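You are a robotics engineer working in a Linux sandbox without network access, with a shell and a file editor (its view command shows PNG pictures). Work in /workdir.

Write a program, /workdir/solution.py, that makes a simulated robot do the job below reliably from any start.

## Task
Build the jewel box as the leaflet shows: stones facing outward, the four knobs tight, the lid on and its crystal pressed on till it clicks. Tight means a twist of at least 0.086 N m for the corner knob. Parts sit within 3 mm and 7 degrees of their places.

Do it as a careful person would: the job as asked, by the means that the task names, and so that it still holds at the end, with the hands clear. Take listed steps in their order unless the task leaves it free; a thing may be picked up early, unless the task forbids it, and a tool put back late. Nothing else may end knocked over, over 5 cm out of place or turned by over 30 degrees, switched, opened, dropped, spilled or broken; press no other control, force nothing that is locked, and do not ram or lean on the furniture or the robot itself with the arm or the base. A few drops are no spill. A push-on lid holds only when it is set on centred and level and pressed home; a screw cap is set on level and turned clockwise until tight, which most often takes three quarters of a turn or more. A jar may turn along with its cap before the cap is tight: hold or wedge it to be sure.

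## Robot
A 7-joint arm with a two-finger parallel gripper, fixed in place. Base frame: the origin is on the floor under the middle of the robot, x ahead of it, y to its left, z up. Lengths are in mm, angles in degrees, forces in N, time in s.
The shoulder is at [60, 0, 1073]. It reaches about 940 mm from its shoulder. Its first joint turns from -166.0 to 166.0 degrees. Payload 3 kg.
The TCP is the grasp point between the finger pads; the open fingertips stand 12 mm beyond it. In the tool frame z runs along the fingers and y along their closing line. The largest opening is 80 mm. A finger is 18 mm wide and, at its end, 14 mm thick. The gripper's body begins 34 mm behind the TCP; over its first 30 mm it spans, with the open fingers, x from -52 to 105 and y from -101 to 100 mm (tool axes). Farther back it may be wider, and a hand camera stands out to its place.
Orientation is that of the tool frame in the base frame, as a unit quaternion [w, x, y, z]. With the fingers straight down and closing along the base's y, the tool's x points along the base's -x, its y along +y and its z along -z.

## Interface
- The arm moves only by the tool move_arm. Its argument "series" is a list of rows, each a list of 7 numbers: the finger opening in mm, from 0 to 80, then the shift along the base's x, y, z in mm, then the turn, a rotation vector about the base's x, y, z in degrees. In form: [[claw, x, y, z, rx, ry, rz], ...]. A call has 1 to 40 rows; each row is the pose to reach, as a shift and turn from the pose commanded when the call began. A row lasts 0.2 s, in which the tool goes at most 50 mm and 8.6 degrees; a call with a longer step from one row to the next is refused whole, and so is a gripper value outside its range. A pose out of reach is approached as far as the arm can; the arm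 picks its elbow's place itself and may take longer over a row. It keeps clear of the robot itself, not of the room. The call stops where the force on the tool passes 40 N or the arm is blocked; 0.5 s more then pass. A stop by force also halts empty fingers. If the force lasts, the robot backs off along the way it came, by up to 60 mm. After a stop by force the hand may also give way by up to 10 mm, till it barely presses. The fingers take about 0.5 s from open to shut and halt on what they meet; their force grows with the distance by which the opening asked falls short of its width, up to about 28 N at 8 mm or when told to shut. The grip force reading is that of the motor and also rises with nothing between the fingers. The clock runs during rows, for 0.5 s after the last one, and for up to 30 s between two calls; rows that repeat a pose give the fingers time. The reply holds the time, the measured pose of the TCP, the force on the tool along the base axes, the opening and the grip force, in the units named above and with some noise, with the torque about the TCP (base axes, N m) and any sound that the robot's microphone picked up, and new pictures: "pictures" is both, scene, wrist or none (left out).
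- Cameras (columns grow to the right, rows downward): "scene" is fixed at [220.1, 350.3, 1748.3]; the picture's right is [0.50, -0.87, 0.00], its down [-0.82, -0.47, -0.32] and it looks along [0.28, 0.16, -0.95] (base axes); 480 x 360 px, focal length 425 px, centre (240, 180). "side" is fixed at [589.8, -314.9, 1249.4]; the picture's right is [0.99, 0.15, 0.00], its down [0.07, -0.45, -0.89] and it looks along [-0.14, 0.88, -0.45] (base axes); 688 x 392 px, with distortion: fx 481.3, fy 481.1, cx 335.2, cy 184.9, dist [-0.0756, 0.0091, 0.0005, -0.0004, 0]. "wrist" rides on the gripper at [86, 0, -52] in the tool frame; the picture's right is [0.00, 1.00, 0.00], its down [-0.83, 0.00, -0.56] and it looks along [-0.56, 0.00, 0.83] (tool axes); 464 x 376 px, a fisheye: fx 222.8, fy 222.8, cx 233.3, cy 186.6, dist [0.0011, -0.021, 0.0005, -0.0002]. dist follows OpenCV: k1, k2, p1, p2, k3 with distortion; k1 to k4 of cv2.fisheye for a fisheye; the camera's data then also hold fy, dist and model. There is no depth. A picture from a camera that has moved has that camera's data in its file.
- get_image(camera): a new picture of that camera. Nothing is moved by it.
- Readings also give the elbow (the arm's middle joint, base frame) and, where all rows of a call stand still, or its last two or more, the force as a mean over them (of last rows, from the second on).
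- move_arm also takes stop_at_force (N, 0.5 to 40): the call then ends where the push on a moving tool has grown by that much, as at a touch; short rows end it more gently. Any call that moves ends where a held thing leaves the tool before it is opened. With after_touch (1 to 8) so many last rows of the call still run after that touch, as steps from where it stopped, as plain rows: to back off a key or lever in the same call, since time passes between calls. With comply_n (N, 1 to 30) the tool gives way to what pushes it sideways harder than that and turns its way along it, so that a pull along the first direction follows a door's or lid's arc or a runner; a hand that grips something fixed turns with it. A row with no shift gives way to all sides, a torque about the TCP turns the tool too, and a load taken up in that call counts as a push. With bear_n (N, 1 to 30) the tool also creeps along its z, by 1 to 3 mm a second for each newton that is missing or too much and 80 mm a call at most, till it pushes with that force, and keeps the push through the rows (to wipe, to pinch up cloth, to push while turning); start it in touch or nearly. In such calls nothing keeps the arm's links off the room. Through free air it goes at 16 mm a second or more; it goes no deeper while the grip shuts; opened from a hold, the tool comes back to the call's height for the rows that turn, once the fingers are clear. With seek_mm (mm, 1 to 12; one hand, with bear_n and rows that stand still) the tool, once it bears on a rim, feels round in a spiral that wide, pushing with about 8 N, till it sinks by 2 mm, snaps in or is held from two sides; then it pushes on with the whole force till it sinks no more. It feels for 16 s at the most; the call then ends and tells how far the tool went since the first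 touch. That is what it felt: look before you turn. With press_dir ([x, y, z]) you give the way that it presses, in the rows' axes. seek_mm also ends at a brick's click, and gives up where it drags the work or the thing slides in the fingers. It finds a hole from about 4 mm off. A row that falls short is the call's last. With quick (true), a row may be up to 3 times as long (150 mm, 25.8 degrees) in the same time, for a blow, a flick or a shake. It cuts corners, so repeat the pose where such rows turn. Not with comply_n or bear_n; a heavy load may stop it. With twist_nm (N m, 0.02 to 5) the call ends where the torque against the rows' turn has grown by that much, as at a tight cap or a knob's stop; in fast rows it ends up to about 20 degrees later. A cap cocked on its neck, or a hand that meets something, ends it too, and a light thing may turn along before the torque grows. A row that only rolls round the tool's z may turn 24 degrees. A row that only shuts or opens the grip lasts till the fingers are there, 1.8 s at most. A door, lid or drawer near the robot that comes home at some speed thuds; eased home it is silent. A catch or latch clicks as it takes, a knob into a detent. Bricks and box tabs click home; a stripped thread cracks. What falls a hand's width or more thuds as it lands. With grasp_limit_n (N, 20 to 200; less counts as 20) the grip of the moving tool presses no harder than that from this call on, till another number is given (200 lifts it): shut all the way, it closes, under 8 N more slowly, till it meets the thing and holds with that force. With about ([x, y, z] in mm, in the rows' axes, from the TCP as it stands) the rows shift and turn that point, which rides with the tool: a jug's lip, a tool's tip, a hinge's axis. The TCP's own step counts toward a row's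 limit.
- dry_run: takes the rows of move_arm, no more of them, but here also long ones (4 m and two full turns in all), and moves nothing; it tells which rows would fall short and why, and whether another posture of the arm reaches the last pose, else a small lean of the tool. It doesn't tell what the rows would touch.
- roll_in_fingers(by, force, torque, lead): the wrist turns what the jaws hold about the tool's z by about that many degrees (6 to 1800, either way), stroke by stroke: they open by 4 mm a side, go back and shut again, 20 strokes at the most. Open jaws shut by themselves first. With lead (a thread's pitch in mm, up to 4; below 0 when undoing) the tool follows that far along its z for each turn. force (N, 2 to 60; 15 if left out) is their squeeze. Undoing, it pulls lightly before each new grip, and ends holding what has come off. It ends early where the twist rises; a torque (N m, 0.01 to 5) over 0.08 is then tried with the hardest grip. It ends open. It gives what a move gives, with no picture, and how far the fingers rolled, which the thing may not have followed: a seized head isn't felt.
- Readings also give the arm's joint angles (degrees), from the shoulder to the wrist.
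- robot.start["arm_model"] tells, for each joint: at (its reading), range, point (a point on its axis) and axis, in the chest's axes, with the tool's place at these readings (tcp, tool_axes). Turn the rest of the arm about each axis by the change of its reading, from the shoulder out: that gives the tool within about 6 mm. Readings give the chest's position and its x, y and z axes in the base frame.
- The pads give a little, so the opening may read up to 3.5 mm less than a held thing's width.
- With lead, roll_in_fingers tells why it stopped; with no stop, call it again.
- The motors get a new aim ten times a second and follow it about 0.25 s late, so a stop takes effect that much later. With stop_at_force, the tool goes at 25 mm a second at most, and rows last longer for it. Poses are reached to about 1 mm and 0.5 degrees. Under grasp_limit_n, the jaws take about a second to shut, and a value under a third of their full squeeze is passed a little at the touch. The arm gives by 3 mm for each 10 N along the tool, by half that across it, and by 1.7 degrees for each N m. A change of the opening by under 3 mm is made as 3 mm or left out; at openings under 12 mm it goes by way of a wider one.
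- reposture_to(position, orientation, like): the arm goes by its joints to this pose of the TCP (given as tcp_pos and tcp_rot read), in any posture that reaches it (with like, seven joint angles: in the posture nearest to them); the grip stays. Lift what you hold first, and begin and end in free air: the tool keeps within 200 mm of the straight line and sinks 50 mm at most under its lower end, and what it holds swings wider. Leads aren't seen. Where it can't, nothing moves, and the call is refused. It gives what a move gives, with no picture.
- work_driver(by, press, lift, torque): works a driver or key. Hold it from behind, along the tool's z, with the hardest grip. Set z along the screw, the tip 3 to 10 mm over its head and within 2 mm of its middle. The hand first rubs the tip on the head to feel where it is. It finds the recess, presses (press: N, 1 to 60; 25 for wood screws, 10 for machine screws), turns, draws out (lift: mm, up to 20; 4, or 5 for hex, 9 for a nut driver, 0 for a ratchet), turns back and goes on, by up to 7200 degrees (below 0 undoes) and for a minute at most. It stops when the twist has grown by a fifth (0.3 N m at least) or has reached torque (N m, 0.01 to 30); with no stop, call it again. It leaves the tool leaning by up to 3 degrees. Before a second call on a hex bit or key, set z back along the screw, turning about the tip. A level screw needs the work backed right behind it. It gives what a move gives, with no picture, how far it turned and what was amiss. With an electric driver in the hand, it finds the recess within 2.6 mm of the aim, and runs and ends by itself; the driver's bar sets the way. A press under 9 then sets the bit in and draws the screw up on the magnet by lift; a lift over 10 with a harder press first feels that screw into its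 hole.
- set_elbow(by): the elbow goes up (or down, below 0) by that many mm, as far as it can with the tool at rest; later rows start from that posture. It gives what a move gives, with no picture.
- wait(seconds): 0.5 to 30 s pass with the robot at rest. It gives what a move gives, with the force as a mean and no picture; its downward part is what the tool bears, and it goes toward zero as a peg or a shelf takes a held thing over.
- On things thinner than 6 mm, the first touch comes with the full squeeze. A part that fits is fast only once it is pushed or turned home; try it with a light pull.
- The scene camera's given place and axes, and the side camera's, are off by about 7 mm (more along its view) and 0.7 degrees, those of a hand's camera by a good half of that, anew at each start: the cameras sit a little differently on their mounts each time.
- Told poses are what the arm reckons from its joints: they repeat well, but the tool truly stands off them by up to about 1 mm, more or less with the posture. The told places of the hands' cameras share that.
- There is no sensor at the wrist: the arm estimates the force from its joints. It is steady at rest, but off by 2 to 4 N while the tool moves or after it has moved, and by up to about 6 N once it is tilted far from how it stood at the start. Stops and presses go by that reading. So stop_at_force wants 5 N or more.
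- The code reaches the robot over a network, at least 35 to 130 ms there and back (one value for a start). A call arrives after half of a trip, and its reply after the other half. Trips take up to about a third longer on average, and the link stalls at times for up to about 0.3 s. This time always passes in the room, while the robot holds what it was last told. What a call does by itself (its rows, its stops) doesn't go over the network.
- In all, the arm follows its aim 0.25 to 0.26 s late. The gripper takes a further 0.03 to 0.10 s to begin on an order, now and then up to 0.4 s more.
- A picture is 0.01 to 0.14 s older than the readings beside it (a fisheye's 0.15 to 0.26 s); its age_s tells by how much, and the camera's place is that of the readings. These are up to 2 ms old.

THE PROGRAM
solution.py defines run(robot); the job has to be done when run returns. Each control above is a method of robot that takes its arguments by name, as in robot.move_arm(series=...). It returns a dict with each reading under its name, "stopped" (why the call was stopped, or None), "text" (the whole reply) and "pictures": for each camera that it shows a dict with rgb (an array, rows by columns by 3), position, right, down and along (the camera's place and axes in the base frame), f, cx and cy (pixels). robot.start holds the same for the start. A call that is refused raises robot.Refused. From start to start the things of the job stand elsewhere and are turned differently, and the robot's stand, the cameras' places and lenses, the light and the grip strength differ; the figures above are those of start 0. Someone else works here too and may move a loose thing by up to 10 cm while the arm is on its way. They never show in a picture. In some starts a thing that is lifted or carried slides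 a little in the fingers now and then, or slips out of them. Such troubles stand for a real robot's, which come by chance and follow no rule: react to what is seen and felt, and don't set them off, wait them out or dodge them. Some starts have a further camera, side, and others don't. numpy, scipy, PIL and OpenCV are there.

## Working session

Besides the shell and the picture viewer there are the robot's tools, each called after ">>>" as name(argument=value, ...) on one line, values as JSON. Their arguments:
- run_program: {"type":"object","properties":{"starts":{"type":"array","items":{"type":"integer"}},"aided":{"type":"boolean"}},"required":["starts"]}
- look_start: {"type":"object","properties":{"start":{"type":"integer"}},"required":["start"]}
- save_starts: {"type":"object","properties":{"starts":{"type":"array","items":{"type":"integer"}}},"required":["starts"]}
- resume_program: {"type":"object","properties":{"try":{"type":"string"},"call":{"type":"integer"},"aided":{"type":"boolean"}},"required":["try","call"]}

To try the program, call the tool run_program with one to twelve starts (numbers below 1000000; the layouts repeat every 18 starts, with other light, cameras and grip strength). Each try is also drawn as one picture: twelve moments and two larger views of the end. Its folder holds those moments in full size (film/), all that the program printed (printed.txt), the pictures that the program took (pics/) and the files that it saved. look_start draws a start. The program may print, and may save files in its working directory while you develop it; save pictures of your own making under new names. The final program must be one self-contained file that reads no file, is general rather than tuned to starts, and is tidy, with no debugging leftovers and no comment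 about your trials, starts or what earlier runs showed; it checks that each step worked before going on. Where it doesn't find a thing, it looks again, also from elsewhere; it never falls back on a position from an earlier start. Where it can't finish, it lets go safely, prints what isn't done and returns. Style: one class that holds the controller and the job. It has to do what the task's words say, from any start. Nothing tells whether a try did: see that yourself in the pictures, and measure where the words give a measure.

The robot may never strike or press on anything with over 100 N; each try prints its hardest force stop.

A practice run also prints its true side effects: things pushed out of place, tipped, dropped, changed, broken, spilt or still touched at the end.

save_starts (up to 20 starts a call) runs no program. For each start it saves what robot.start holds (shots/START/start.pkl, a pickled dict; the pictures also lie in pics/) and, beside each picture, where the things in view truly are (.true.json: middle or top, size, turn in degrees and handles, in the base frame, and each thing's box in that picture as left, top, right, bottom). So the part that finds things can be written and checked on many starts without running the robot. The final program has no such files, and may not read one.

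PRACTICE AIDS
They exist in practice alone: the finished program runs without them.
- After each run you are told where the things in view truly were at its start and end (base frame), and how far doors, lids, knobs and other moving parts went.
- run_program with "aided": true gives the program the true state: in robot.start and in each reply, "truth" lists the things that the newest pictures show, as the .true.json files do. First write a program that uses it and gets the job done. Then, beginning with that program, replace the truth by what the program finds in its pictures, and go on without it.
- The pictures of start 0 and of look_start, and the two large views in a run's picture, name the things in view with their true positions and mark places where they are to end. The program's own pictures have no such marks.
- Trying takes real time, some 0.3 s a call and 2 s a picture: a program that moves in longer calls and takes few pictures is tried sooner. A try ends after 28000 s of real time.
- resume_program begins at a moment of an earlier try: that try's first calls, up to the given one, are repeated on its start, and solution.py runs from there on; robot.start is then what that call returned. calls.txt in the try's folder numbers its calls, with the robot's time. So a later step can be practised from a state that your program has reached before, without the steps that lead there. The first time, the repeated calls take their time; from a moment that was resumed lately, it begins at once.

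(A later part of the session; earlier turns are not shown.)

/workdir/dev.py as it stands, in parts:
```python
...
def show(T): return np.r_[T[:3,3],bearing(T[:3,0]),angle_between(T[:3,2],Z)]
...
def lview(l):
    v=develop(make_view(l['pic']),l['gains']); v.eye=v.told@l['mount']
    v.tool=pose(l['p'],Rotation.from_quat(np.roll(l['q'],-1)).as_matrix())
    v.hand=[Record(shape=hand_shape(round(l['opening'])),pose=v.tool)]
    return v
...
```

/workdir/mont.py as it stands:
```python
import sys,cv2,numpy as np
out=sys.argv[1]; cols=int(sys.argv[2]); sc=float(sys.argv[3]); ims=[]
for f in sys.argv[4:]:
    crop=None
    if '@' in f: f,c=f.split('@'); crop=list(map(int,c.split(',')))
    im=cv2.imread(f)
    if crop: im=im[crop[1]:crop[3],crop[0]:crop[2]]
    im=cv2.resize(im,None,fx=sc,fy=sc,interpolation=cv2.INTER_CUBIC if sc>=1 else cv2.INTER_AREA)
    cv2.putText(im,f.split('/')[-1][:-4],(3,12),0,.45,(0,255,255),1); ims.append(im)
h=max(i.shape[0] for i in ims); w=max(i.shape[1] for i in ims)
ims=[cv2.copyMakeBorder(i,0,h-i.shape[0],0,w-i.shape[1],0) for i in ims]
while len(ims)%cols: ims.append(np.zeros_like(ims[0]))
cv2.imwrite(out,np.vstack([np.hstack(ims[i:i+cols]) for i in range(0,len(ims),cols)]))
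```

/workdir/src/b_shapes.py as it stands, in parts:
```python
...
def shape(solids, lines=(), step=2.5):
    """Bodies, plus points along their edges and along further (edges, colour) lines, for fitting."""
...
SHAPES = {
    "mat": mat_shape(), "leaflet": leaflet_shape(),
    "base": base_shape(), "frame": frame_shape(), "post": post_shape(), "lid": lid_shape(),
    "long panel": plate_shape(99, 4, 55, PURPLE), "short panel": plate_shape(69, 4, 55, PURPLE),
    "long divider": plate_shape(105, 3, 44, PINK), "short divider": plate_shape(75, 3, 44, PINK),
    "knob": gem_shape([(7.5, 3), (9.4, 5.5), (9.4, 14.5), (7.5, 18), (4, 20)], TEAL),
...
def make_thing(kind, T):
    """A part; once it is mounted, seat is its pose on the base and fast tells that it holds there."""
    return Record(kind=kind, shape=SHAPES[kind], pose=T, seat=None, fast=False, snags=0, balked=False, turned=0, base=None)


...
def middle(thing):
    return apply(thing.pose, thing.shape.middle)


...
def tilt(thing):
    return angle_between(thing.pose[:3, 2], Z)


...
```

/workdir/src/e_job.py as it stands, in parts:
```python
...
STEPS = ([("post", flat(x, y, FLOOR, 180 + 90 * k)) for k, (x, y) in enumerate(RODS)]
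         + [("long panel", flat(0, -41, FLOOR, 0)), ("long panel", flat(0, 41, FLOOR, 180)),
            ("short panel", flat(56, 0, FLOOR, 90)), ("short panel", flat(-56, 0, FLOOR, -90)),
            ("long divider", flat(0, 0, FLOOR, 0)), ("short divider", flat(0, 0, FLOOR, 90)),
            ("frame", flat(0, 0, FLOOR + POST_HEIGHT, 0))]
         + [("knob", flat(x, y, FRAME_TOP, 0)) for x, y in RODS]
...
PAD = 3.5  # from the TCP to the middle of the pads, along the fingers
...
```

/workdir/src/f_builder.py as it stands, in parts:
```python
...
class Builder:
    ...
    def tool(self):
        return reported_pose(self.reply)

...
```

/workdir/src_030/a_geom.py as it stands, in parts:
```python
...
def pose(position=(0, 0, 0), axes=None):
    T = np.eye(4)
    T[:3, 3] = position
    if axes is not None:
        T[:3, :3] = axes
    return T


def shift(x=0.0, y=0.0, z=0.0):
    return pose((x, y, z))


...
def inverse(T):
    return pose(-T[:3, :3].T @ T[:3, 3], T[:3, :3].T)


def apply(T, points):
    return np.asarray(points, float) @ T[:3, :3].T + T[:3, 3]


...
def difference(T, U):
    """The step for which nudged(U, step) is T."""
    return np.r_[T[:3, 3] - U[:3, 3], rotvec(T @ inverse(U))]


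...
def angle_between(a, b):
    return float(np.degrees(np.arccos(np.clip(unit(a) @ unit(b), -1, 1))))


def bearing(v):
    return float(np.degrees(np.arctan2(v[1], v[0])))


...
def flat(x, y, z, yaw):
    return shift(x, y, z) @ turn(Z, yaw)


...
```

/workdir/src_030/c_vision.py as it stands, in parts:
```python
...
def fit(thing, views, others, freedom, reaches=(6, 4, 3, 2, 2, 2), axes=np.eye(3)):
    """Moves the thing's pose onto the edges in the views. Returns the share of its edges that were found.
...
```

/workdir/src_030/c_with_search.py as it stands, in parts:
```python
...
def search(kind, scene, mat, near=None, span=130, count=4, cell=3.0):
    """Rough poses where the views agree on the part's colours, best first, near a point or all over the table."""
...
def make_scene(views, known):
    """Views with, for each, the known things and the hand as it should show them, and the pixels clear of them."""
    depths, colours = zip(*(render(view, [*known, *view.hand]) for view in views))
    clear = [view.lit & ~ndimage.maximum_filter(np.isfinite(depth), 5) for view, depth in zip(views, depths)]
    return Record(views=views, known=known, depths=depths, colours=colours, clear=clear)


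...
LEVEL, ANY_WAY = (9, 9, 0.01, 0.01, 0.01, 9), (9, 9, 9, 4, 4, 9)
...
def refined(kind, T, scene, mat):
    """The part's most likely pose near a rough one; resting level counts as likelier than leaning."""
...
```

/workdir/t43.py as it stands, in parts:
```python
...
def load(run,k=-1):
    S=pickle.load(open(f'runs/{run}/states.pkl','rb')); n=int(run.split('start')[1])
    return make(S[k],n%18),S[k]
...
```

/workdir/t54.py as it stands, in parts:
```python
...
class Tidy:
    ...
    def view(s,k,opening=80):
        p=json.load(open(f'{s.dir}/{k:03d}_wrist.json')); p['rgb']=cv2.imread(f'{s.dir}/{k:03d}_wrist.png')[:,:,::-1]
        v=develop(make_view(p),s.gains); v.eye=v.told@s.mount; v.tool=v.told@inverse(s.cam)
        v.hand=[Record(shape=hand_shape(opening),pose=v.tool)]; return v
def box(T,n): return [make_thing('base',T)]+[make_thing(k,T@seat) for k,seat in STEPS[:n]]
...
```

View /workdir/v/m.png

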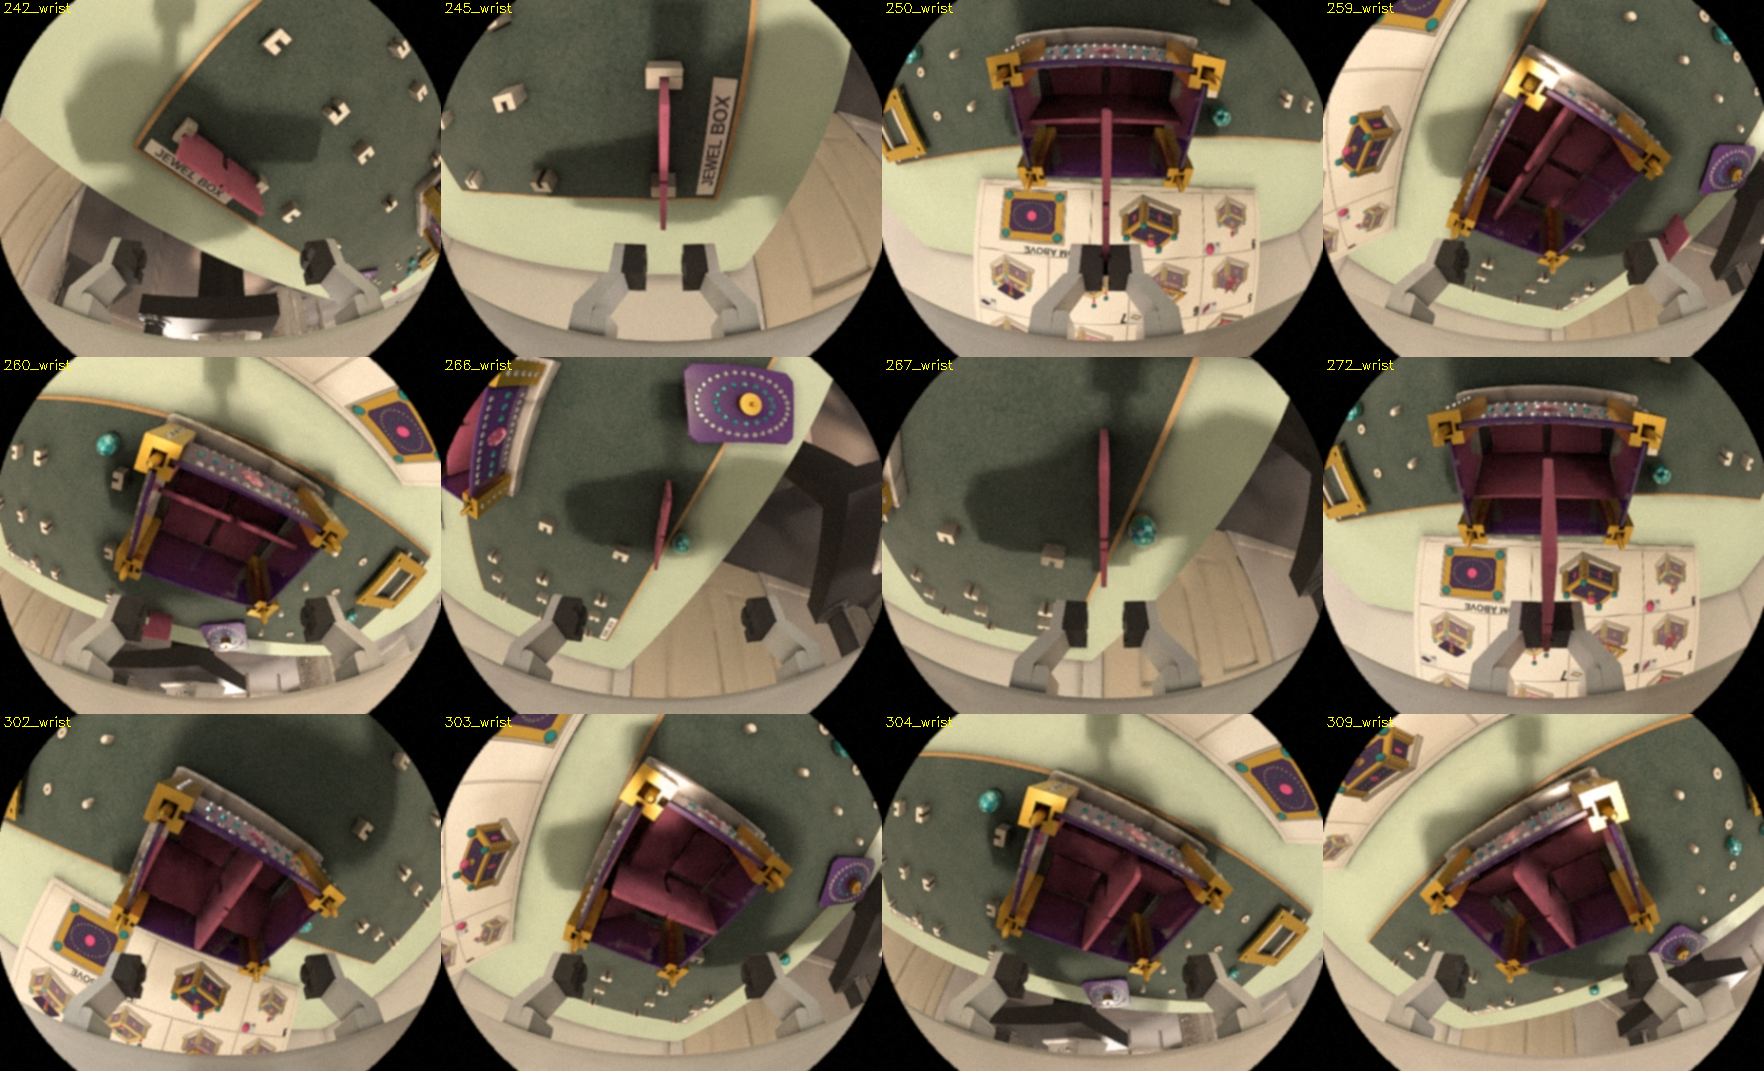

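```bash
cd /workdir; cat t58.py; cat t59.py; cat t57.py; python - <<'E'
import pickle,numpy as np
from dev import *
S=pickle.load(open('held_plates.pkl','rb')); print(len(S),S[0].keys())
for s in S:
    if s['kind']=='short divider':
        v=lview(s); G=inverse(s['held'])@v.tool@shift(z=PAD)
        print(s['run'],round(s['time']),'x %.0f depth %.0f'%(G[0,3],44-G[2,3]),'pitch %.0f'%angle_between(G[:3,2],-Z),'near end %.0f'%apply(inverse(v.tool)@s['held'],SHAPES['short divider'].points)[:,0].max())
E
```

```text
from t54 import *
r=Tidy('027_start7209')
ims=[]
for k,kind,x,depth,pitch in ((254,'long divider',0,16,0),(277,'short divider',0,0,0),(421,'short divider',0,0,0),(491,'short divider',0,0,0),(553,'short divider',0,0,0)):
    v=r.view(k,3); T=r.base.pose@STEPS[8 if k==254 else 9][1]
    print(k,rel(v.tool,T))
    H=make_thing(kind,raised(T,97.5))
    im=cv2.resize(rgb8(v,1.3),None,fx=4,fy=4,interpolation=cv2.INTER_CUBIC)
    L,_,h=H.shape.size
    for p in lattice([-L/2,L/2],[0],[0,h]):
        q=project(v,apply(H.pose,p)); c=tuple(int(a) for a in (q+.5)*4); cv2.line(im,(c[0]+12,c[1]),(c[0]+50,c[1]),(0,255,0),1); cv2.putText(im,'%d,%d'%(p[0],p[2]),(c[0]+50,c[1]),0,.5,(0,255,0),1)
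    ims.append(im[400:1400,800:1100])
grid(ims,5)
from t54 import *
S=[]
for run in sorted(glob.glob('runs/0[12][892468]_*')):
    if not os.path.exists(run+'/log.pkl') or run[5:8] not in ('019','022','024','018'): continue
    L=pickle.load(open(run+'/log.pkl','rb'))
    for l in L:
        h=[t for t in l['things'] if t[2]]
        if h: S.append(dict(l,run=run[5:],kind=h[0][0],held=h[0][1]))
print(len(S)); import collections; print(collections.Counter(s['kind'] for s in S))
pickle.dump([s for s in S if s['kind'] in PLATES],open('held_plates.pkl','wb'))
pickle.dump([s for s in S if s['kind'] in ('lid','frame')],open('held_lids.pkl','wb'))
from t54 import *
for p in (-45,-29,-14,0,47): T=tool_pose((0,0,0),0,p); print(p,lowest_point(T,69),hand_corners(T,hand_boxes(69)[:1])[:,2].min())
r=Tidy('027_start7209'); print(difference(r.mount,np.eye(4)),show(r.base.pose))
V=[r.view(k) for k in (239,241,261,263)]
B=r.base; th=box(B.pose,8)
print(fit(B,V,th[1:],LEVEL,(5,3,2,2)),show(B.pose))
th=box(B.pose,8)
for t,(k,seat) in zip(th[1:],STEPS):
    q=fit(t,V,[u for u in th if u is not t],(3,3,1,3,3,5),(5,3,2,2)); print(k,'%.2f'%q,rel(t.pose,B.pose@seat))
L=make_thing('long divider',B.pose@STEPS[8][1]); V=[r.view(k) for k in (261,263)]+[r.view(277,3)]
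print(fit(L,V,th,(3,1,1,9,1,2),(7,5,3,2,2)),rel(L.pose,B.pose@STEPS[8][1]))
ims=[draw(v,th+[L],2,(middle(L),110)) for v in V[:2]]
W=[r.view(k) for k in (267,268,271)]
sc=make_scene(W,[]); G=locate('short divider',racks_for('short divider',r.mat),sc,r.mat); print(G.score,show(G.pose),[t['centre'] for t in r.truth if t['name']=='short divider'])
ims+=[draw(w,[G],2,(middle(G),110)) for w in W[:2]]
v=r.view(273,17); print('tool over divider',rel(v.tool,G.pose)); ims+=[draw(v,[G],2,(middle(G),110))]
v=V[2]; print('tool over seat',rel(v.tool,B.pose@STEPS[9][1]))
H=make_thing('short divider',raised(B.pose@STEPS[9][1],97.5)); ims+=[draw(v,th+[L,H],2,((233,220),110))]
grid(ims,3)
414 dict_keys(['name', 'time', 'pic', 'p', 'q', 'j', 'opening', 'truth', 'mount', 'gains', 'mat', 'things', 'seats', 'run', 'kind', 'held'])
018_start10 635 x -24 depth 11 pitch 10 near end 66
018_start10 635 x -24 depth 11 pitch 10 near end 66
018_start12 671 x 24 depth 11 pitch 10 near end 15
018_start12 671 x 24 depth 11 pitch 10 near end 15
018_start14 699 x -23 depth 11 pitch 10 near end 65
018_start14 699 x -23 depth 11 pitch 10 near end 65
018_start2 612 x 24 depth 11 pitch 10 near end 15
018_start2 612 x 24 depth 11 pitch 10 near end 15
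018_start2 664 x 23 depth 11 pitch 10 near end 16
018_start2 664 x 23 depth 11 pitch 10 near end 16
018_start4 607 x 24 depth 11 pitch 10 near end 15
018_start4 607 x 24 depth 11 pitch 10 near end 15
018_start6 634 x -24 depth 11 pitch 10 near end 66
018_start6 634 x -24 depth 11 pitch 10 near end 66
018_start7 784 x 24 depth 11 pitch 10 near end 15
018_start7 784 x 24 depth 11 pitch 10 near end 15
018_start9 768 x 24 depth 11 pitch 10 near end 15
018_start9 768 x 24 depth 11 pitch 10 near end 15
019_start1800 641 x -24 depth 11 pitch 10 near end 66
019_start1800 641 x -24 depth 11 pitch 10 near end 66
019_start1801 583 x 24 depth 11 pitch 10 near end 15
019_start1801 583 x 24 depth 11 pitch 10 near end 15
019_start1803 569 x -24 depth 11 pitch 10 near end 66
019_start1803 569 x -24 depth 11 pitch 10 near end 66
019_start1808 587 x 24 depth 11 pitch 10 near end 15
019_start1808 587 x 24 depth 11 pitch 10 near end 15
019_start1811 804 x 23 depth 11 pitch 10 near end 16
019_start1811 804 x 23 depth 11 pitch 10 near end 16
019_start1815 578 x -24 depth 12 pitch 10 near end 66
019_start1815 578 x -24 depth 12 pitch 10 near end 66
019_start1817 564 x -24 depth 12 pitch 10 near end 66
019_start1817 564 x -24 depth 12 pitch 10 near end 66
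022_start3602 640 x 24 depth 11 pitch 10 near end 15
022_start3602 640 x 24 depth 11 pitch 10 near end 15
022_start3605 730 x 24 depth 11 pitch 10 near end 15
022_start3605 730 x 24 depth 11 pitch 10 near end 15
022_start3607 691 x -24 depth 11 pitch 10 near end 66
022_start3607 691 x -24 depth 11 pitch 10 near end 66
022_start3608 605 x 24 depth 11 pitch 10 near end 15
022_start3608 605 x 24 depth 11 pitch 10 near end 15
022_start3609 632 x -24 depth 11 pitch 10 near end 66
022_start3609 632 x -24 depth 11 pitch 10 near end 66
022_start3610 581 x -23 depth 11 pitch 10 near end 65
022_start3610 581 x -23 depth 11 pitch 10 near end 65
022_start3613 692 x 24 depth 11 pitch 10 near end 15
022_start3613 692 x 24 depth 11 pitch 10 near end 15
022_start3614 755 x -24 depth 11 pitch 10 near end 66
022_start3614 755 x -24 depth 11 pitch 10 near end 66
022_start3616 670 x -24 depth 11 pitch 10 near end 66
022_start3616 670 x -24 depth 11 pitch 10 near end 66
024_start5400 649 x 24 depth 11 pitch 10 near end 15
024_start5400 649 x 24 depth 11 pitch 10 near end 15
024_start5401 597 x 24 depth 10 pitch 10 near end 15
024_start5401 597 x 24 depth 10 pitch 10 near end 15
024_start5402 619 x 24 depth 11 pitch 10 near end 15
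024_start5402 619 x 24 depth 11 pitch 10 near end 15
024_start5403 628 x -24 depth 11 pitch 10 near end 66
024_start5403 628 x -24 depth 11 pitch 10 near end 66
024_start5404 584 x 24 depth 11 pitch 10 near end 15
024_start5404 584 x 24 depth 11 pitch 10 near end 15
024_start5406 728 x -24 depth 11 pitch 10 near end 66
024_start5406 728 x -24 depth 11 pitch 10 near end 66
024_start5411 644 x 24 depth 12 pitch 10 near end 15
024_start5411 644 x 24 depth 12 pitch 10 near end 15
024_start5412 603 x 24 depth 12 pitch 10 near end 15
024_start5412 603 x 24 depth 12 pitch 10 near end 15
024_start5415 596 x 24 depth 11 pitch 10 near end 15
024_start5415 596 x 24 depth 11 pitch 10 near end 15
024_start5417 594 x 24 depth 11 pitch 10 near end 15
024_start5417 594 x 24 depth 11 pitch 10 near end 15
```

```bash
cd /workdir; P=runs/030_start9015/pics; python mont.py v/m.png 4 0.95 $(for k in 311 312 314 316 320 330 331 333 337 339 343 349; do echo $P/${k}_wrist.png; done)
```

```text
(no output)
```

View /workdir/v/m.png

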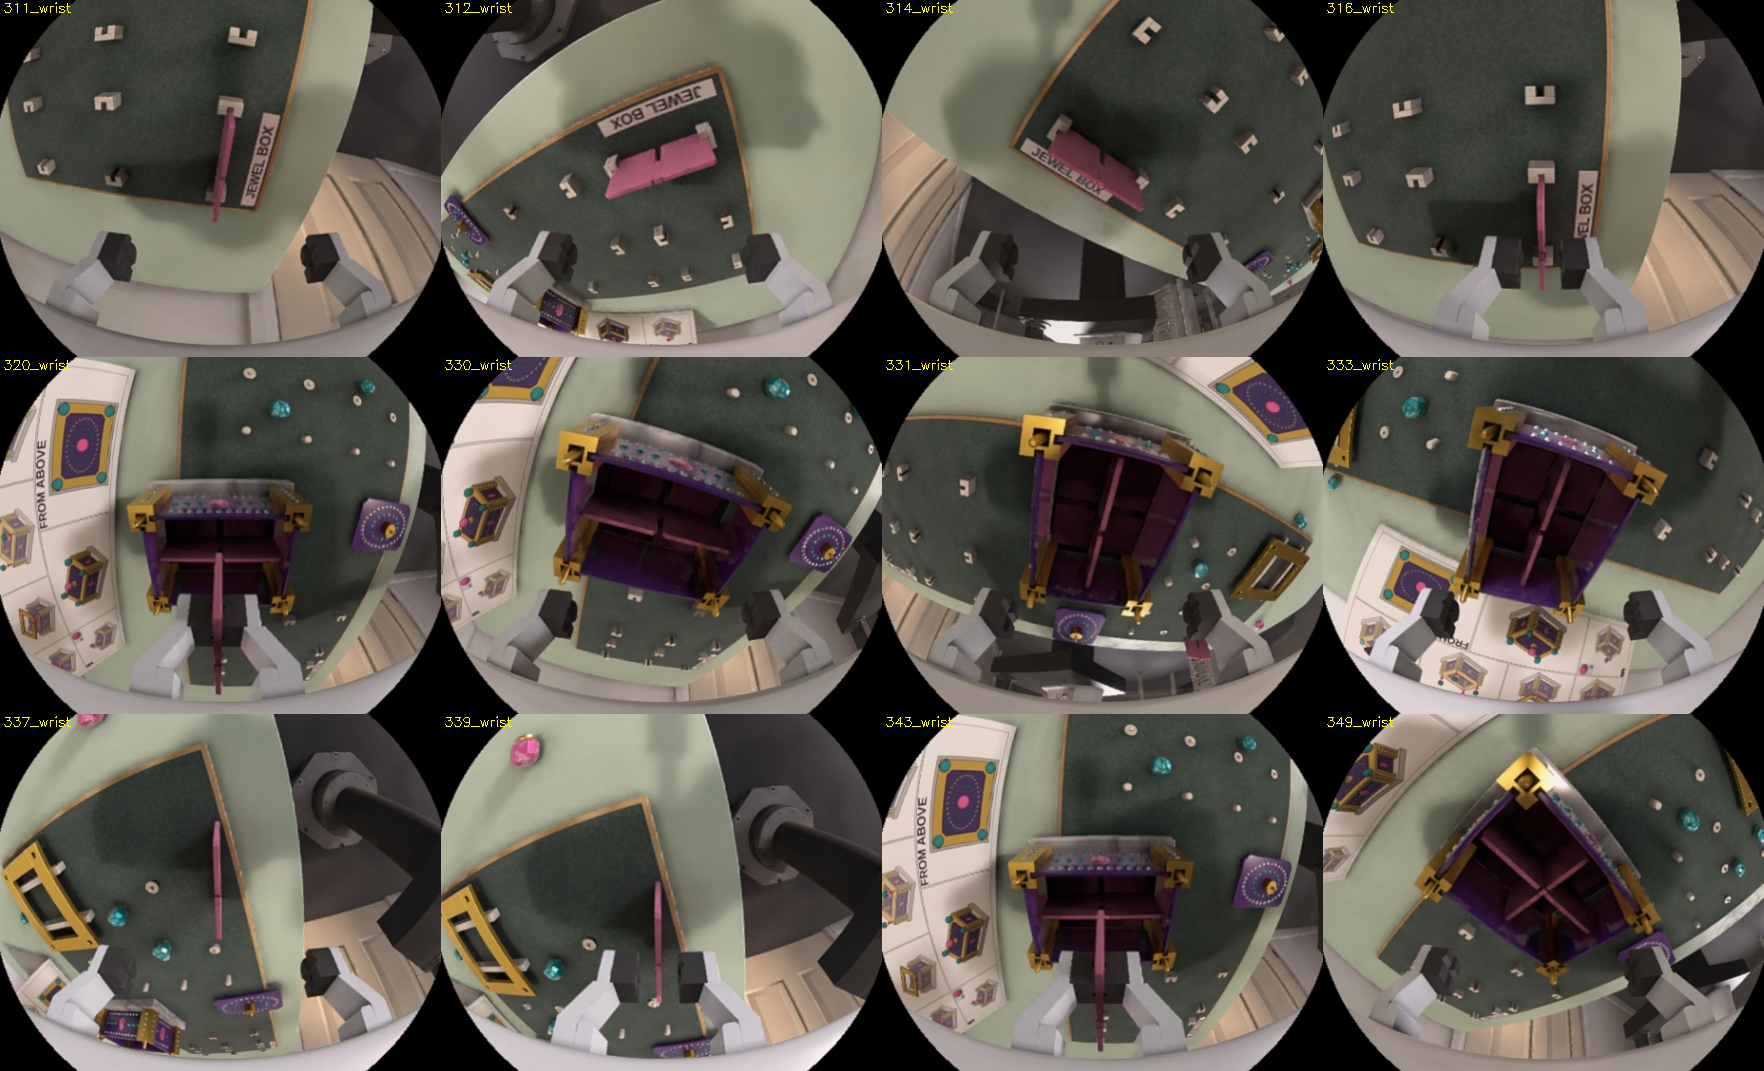

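```bash
cd /workdir; P=runs/030_start9004/pics; python mont.py v/m.png 4 0.95 $(for k in 025 027 030 039 040 042 045 046 175 177 179 180 203 204 205 207 ; do echo $P/${k}_wrist.png; done)
```

```text
(no output)
```

View /workdir/v/m.png

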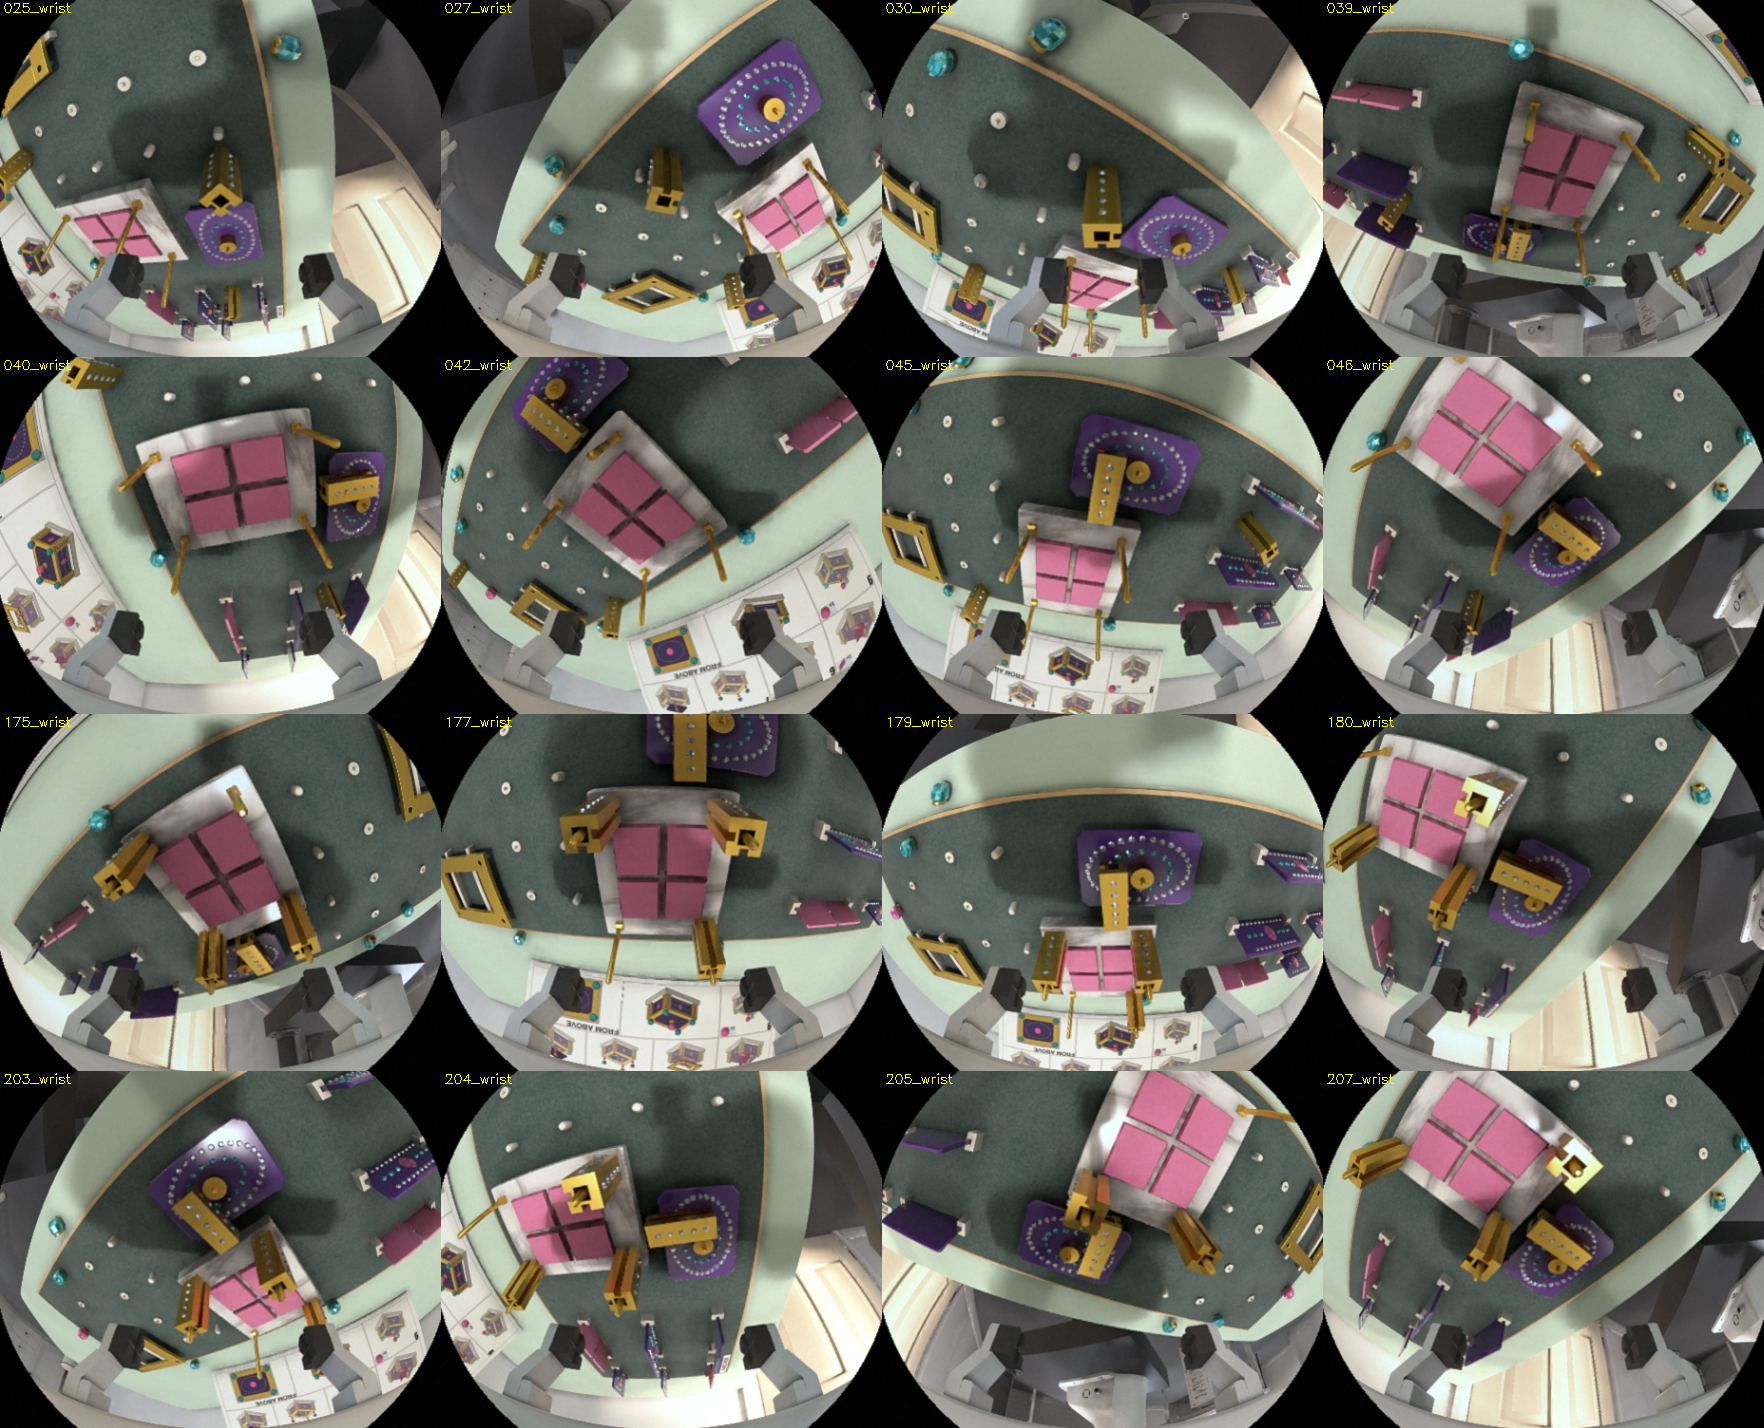

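```bash
cd /workdir; cat > t69.py <<'E'
from t54 import *
r=Tidy('030_start9004'); th=box(r.base.pose,0)+[make_thing(k,r.base.pose@s) for k,s in STEPS[:3]]
lid=make_thing('lid',flat(173,405,748,-48)); V=[r.view(k) for k in (179,180,181)]; fit(lid,V,th,LEVEL); th.append(lid); print(show(lid.pose))
for ids in ((179,180,181),(203,204,205),(182,183,184,185,187,188),(191,192,193,194,196,198),(207,208,209)):
    V=[r.view(k) for k in ids]; sc=make_scene(V,th)
    G=search('post',sc,r.mat,count=3) if len(ids)>3 else search('post',sc,r.mat,np.array([200,400,760]),count=2)
    for g in G:
        f=refined('post',g,sc,r.mat); print(ids[0],apply(g,f.shape.middle),round(angle_between(g[:3,2],Z)),'->',middle(f),round(tilt(f)),round(bearing(f.pose[:3,2])),'%.2f'%f.score)
E
python t69.py
```

```text
[172.71 405.19 748.   -48.47   0.  ]
179 [220.66 415.91 776.  ] 0 -> [219.32 417.37 776.13] 6 -42 0.49
203 [218.43 413.9  776.  ] 0 -> [216.41 413.9  776.  ] 0 119 0.50
182 [518.17 313.27 754.  ] 90 -> [511.74 317.69 753.91] 86 -51 0.56
182 [538.25 290.98 754.  ] 90 -> [531.61 289.85 758.  ] 90 -50 0.60
182 [492.08 342.25 754.  ] 90 -> [486.75 339.29 758.  ] 90 -48 0.59
191 [526.65 312.83 754.  ] 90 -> [545.05 312.76 747.06] 94 -45 0.42
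191 [473.12 345.37 754.  ] 90 -> [477.96 341.48 748.89] 91 32 0.52
191 [435.22 311.25 754.  ] 90 -> [432.74 308.06 758.  ] 90 42 0.53
207 [216.42 416.13 776.  ] 0 -> [215.12 416.47 776.  ] 0 101 0.50
```

```bash
cd /workdir; P=runs/030_start9017/pics; python mont.py v/m.png 5 0.78 $(for k in 204 205 207 208 213 223 224 226 227 230 231 233 235 239 246 248 254 255 258 262 268 270 277 278 284 ; do echo $P/${k}_wrist.png; done)
```

```text
(no output)
```

View /workdir/v/m.png

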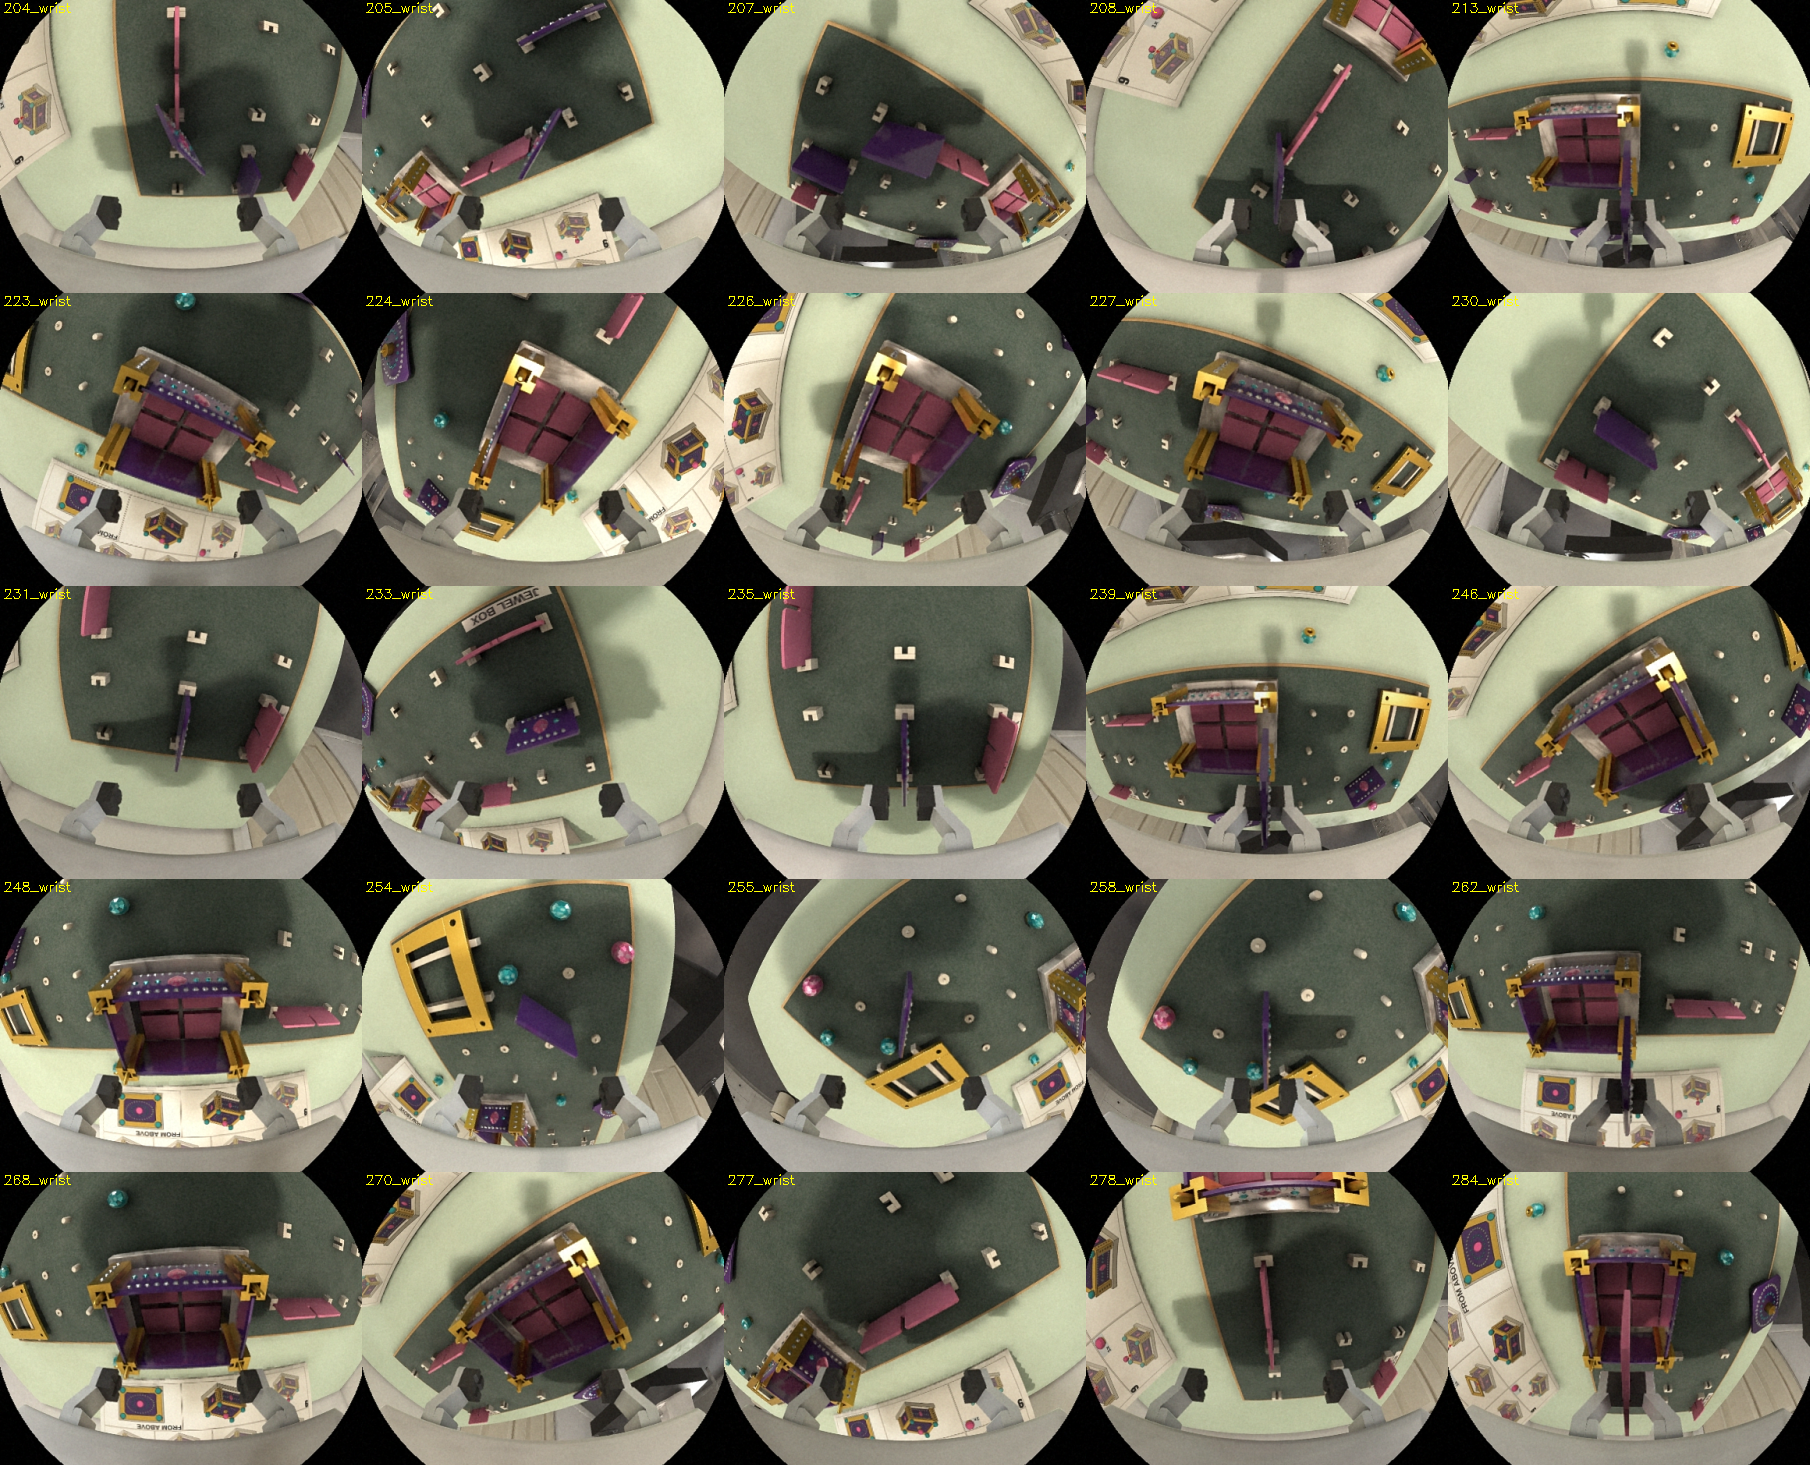

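```bash
cd /workdir; P=runs/030_start9017/pics; python mont.py v/m.png 5 0.78 $(for k in 304 312 314 316 324 326 328 335 347 348 355 356 358 364 367 368 372 378 386 395 404 414 423 450 459 ; do echo $P/${k}_wrist.png; done)
```

```text
(no output)
```

View /workdir/v/m.png

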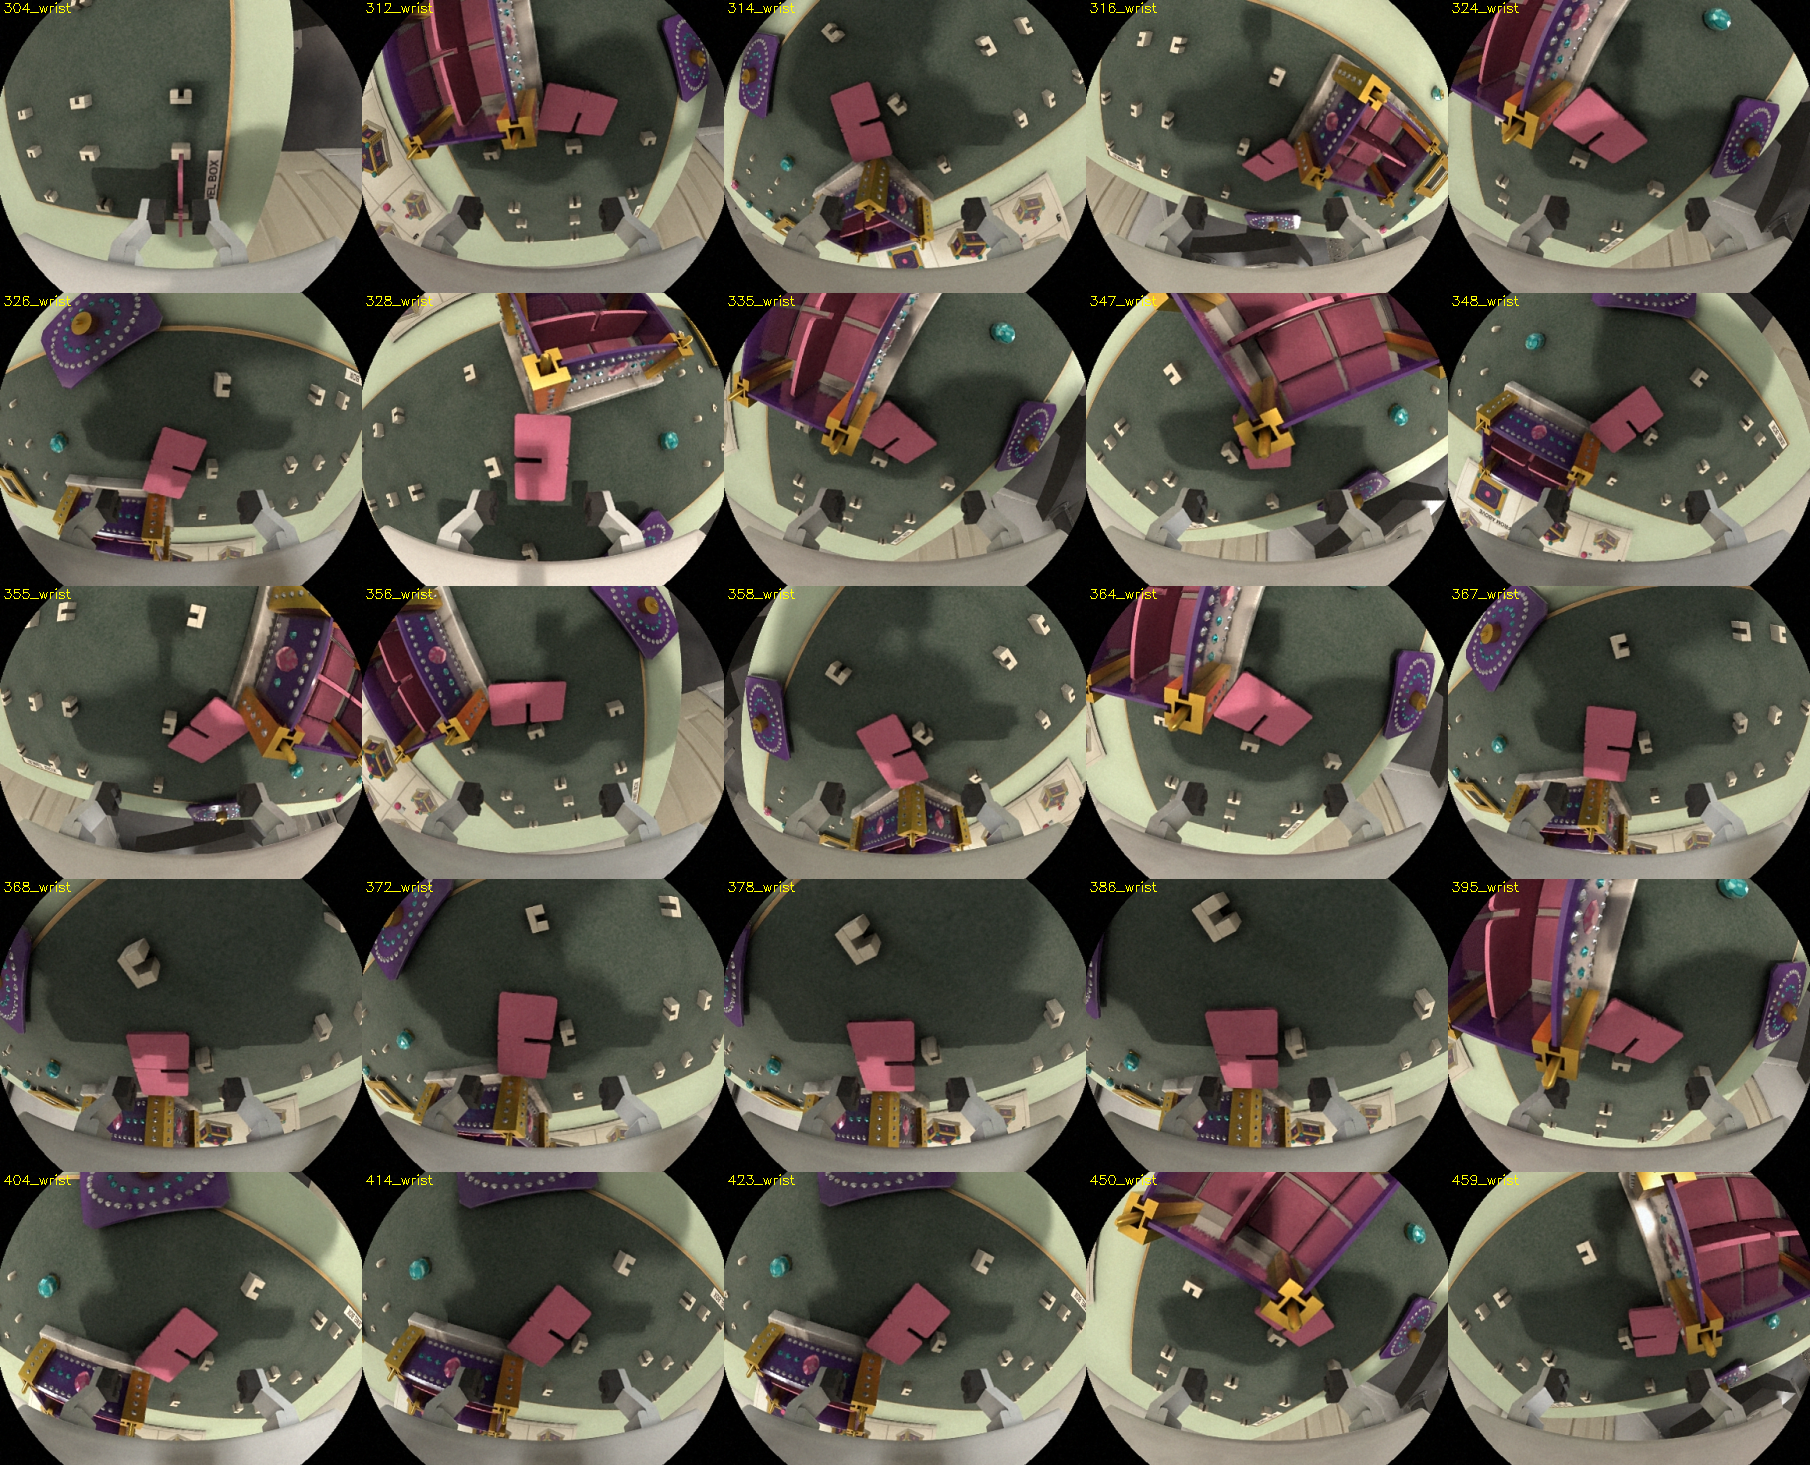

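```bash
cd /workdir; cat > t70.py <<'E'
from t54 import *
r=Tidy('030_start9017'); M0=r.mat.pose.copy()
fit(r.mat,[r.view(k) for k in r.ids[1:7]],[r.base],(9,9,.01,.01,.01,2),(9,7,5,3,2,2)); M0=r.mat.pose.copy(); B=r.base.pose
for ids in ((175,176,178),(187,188,191),(196,197,199),(204,205,207),(223,224,226,227),(268,270),(291,293),(312,314,316),(324,326,328),(335,347,348),(338,339,340,341,342,343),(355,356,358),(364,367),(372,374),(389,391,392),(404,406),(450,452)):
    V=[r.view(k) for k in ids]; m=make_thing('mat',M0); q=fit(m,V,box(B,8),(15,15,.01,.01,.01,2),(30,24,18,12,8,6,4,3,3))
    print(ids,'%.2f'%q,difference(m.pose,M0)[[0,1,5]])
E
python t70.py
```

```text
(175, 176, 178) 0.71 [-0.97 -0.34  0.01]
(187, 188, 191) 0.70 [-1.   -0.01  0.1 ]
(196, 197, 199) 0.69 [-1.15 -0.09 -0.02]
(204, 205, 207) 0.72 [-0.85 -0.08  0.1 ]
(223, 224, 226, 227) 0.64 [-1.62  1.3   0.08]
(268, 270) 0.73 [-0.5   0.55  0.02]
(291, 293) 0.75 [-0.24  0.53  0.02]
(312, 314, 316) 0.68 [-0.78  0.59  0.  ]
(324, 326, 328) 0.73 [-2.49  0.97  0.02]
(335, 347, 348) 0.74 [-1.4   0.31 -0.  ]
(338, 339, 340, 341, 342, 343) 0.65 [-0.08  0.05  0.08]
(355, 356, 358) 0.64 [-6.28  4.   -0.03]
(364, 367) 0.63 [-12.44   8.56  -0.23]
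(372, 374) 0.55 [-12.44   9.52  -0.5 ]
(389, 391, 392) 0.56 [-12.76   8.32  -0.41]
(404, 406) 0.65 [-13.03   8.93  -0.02]
(450, 452) 0.68 [-13.44   9.57  -0.23]
```

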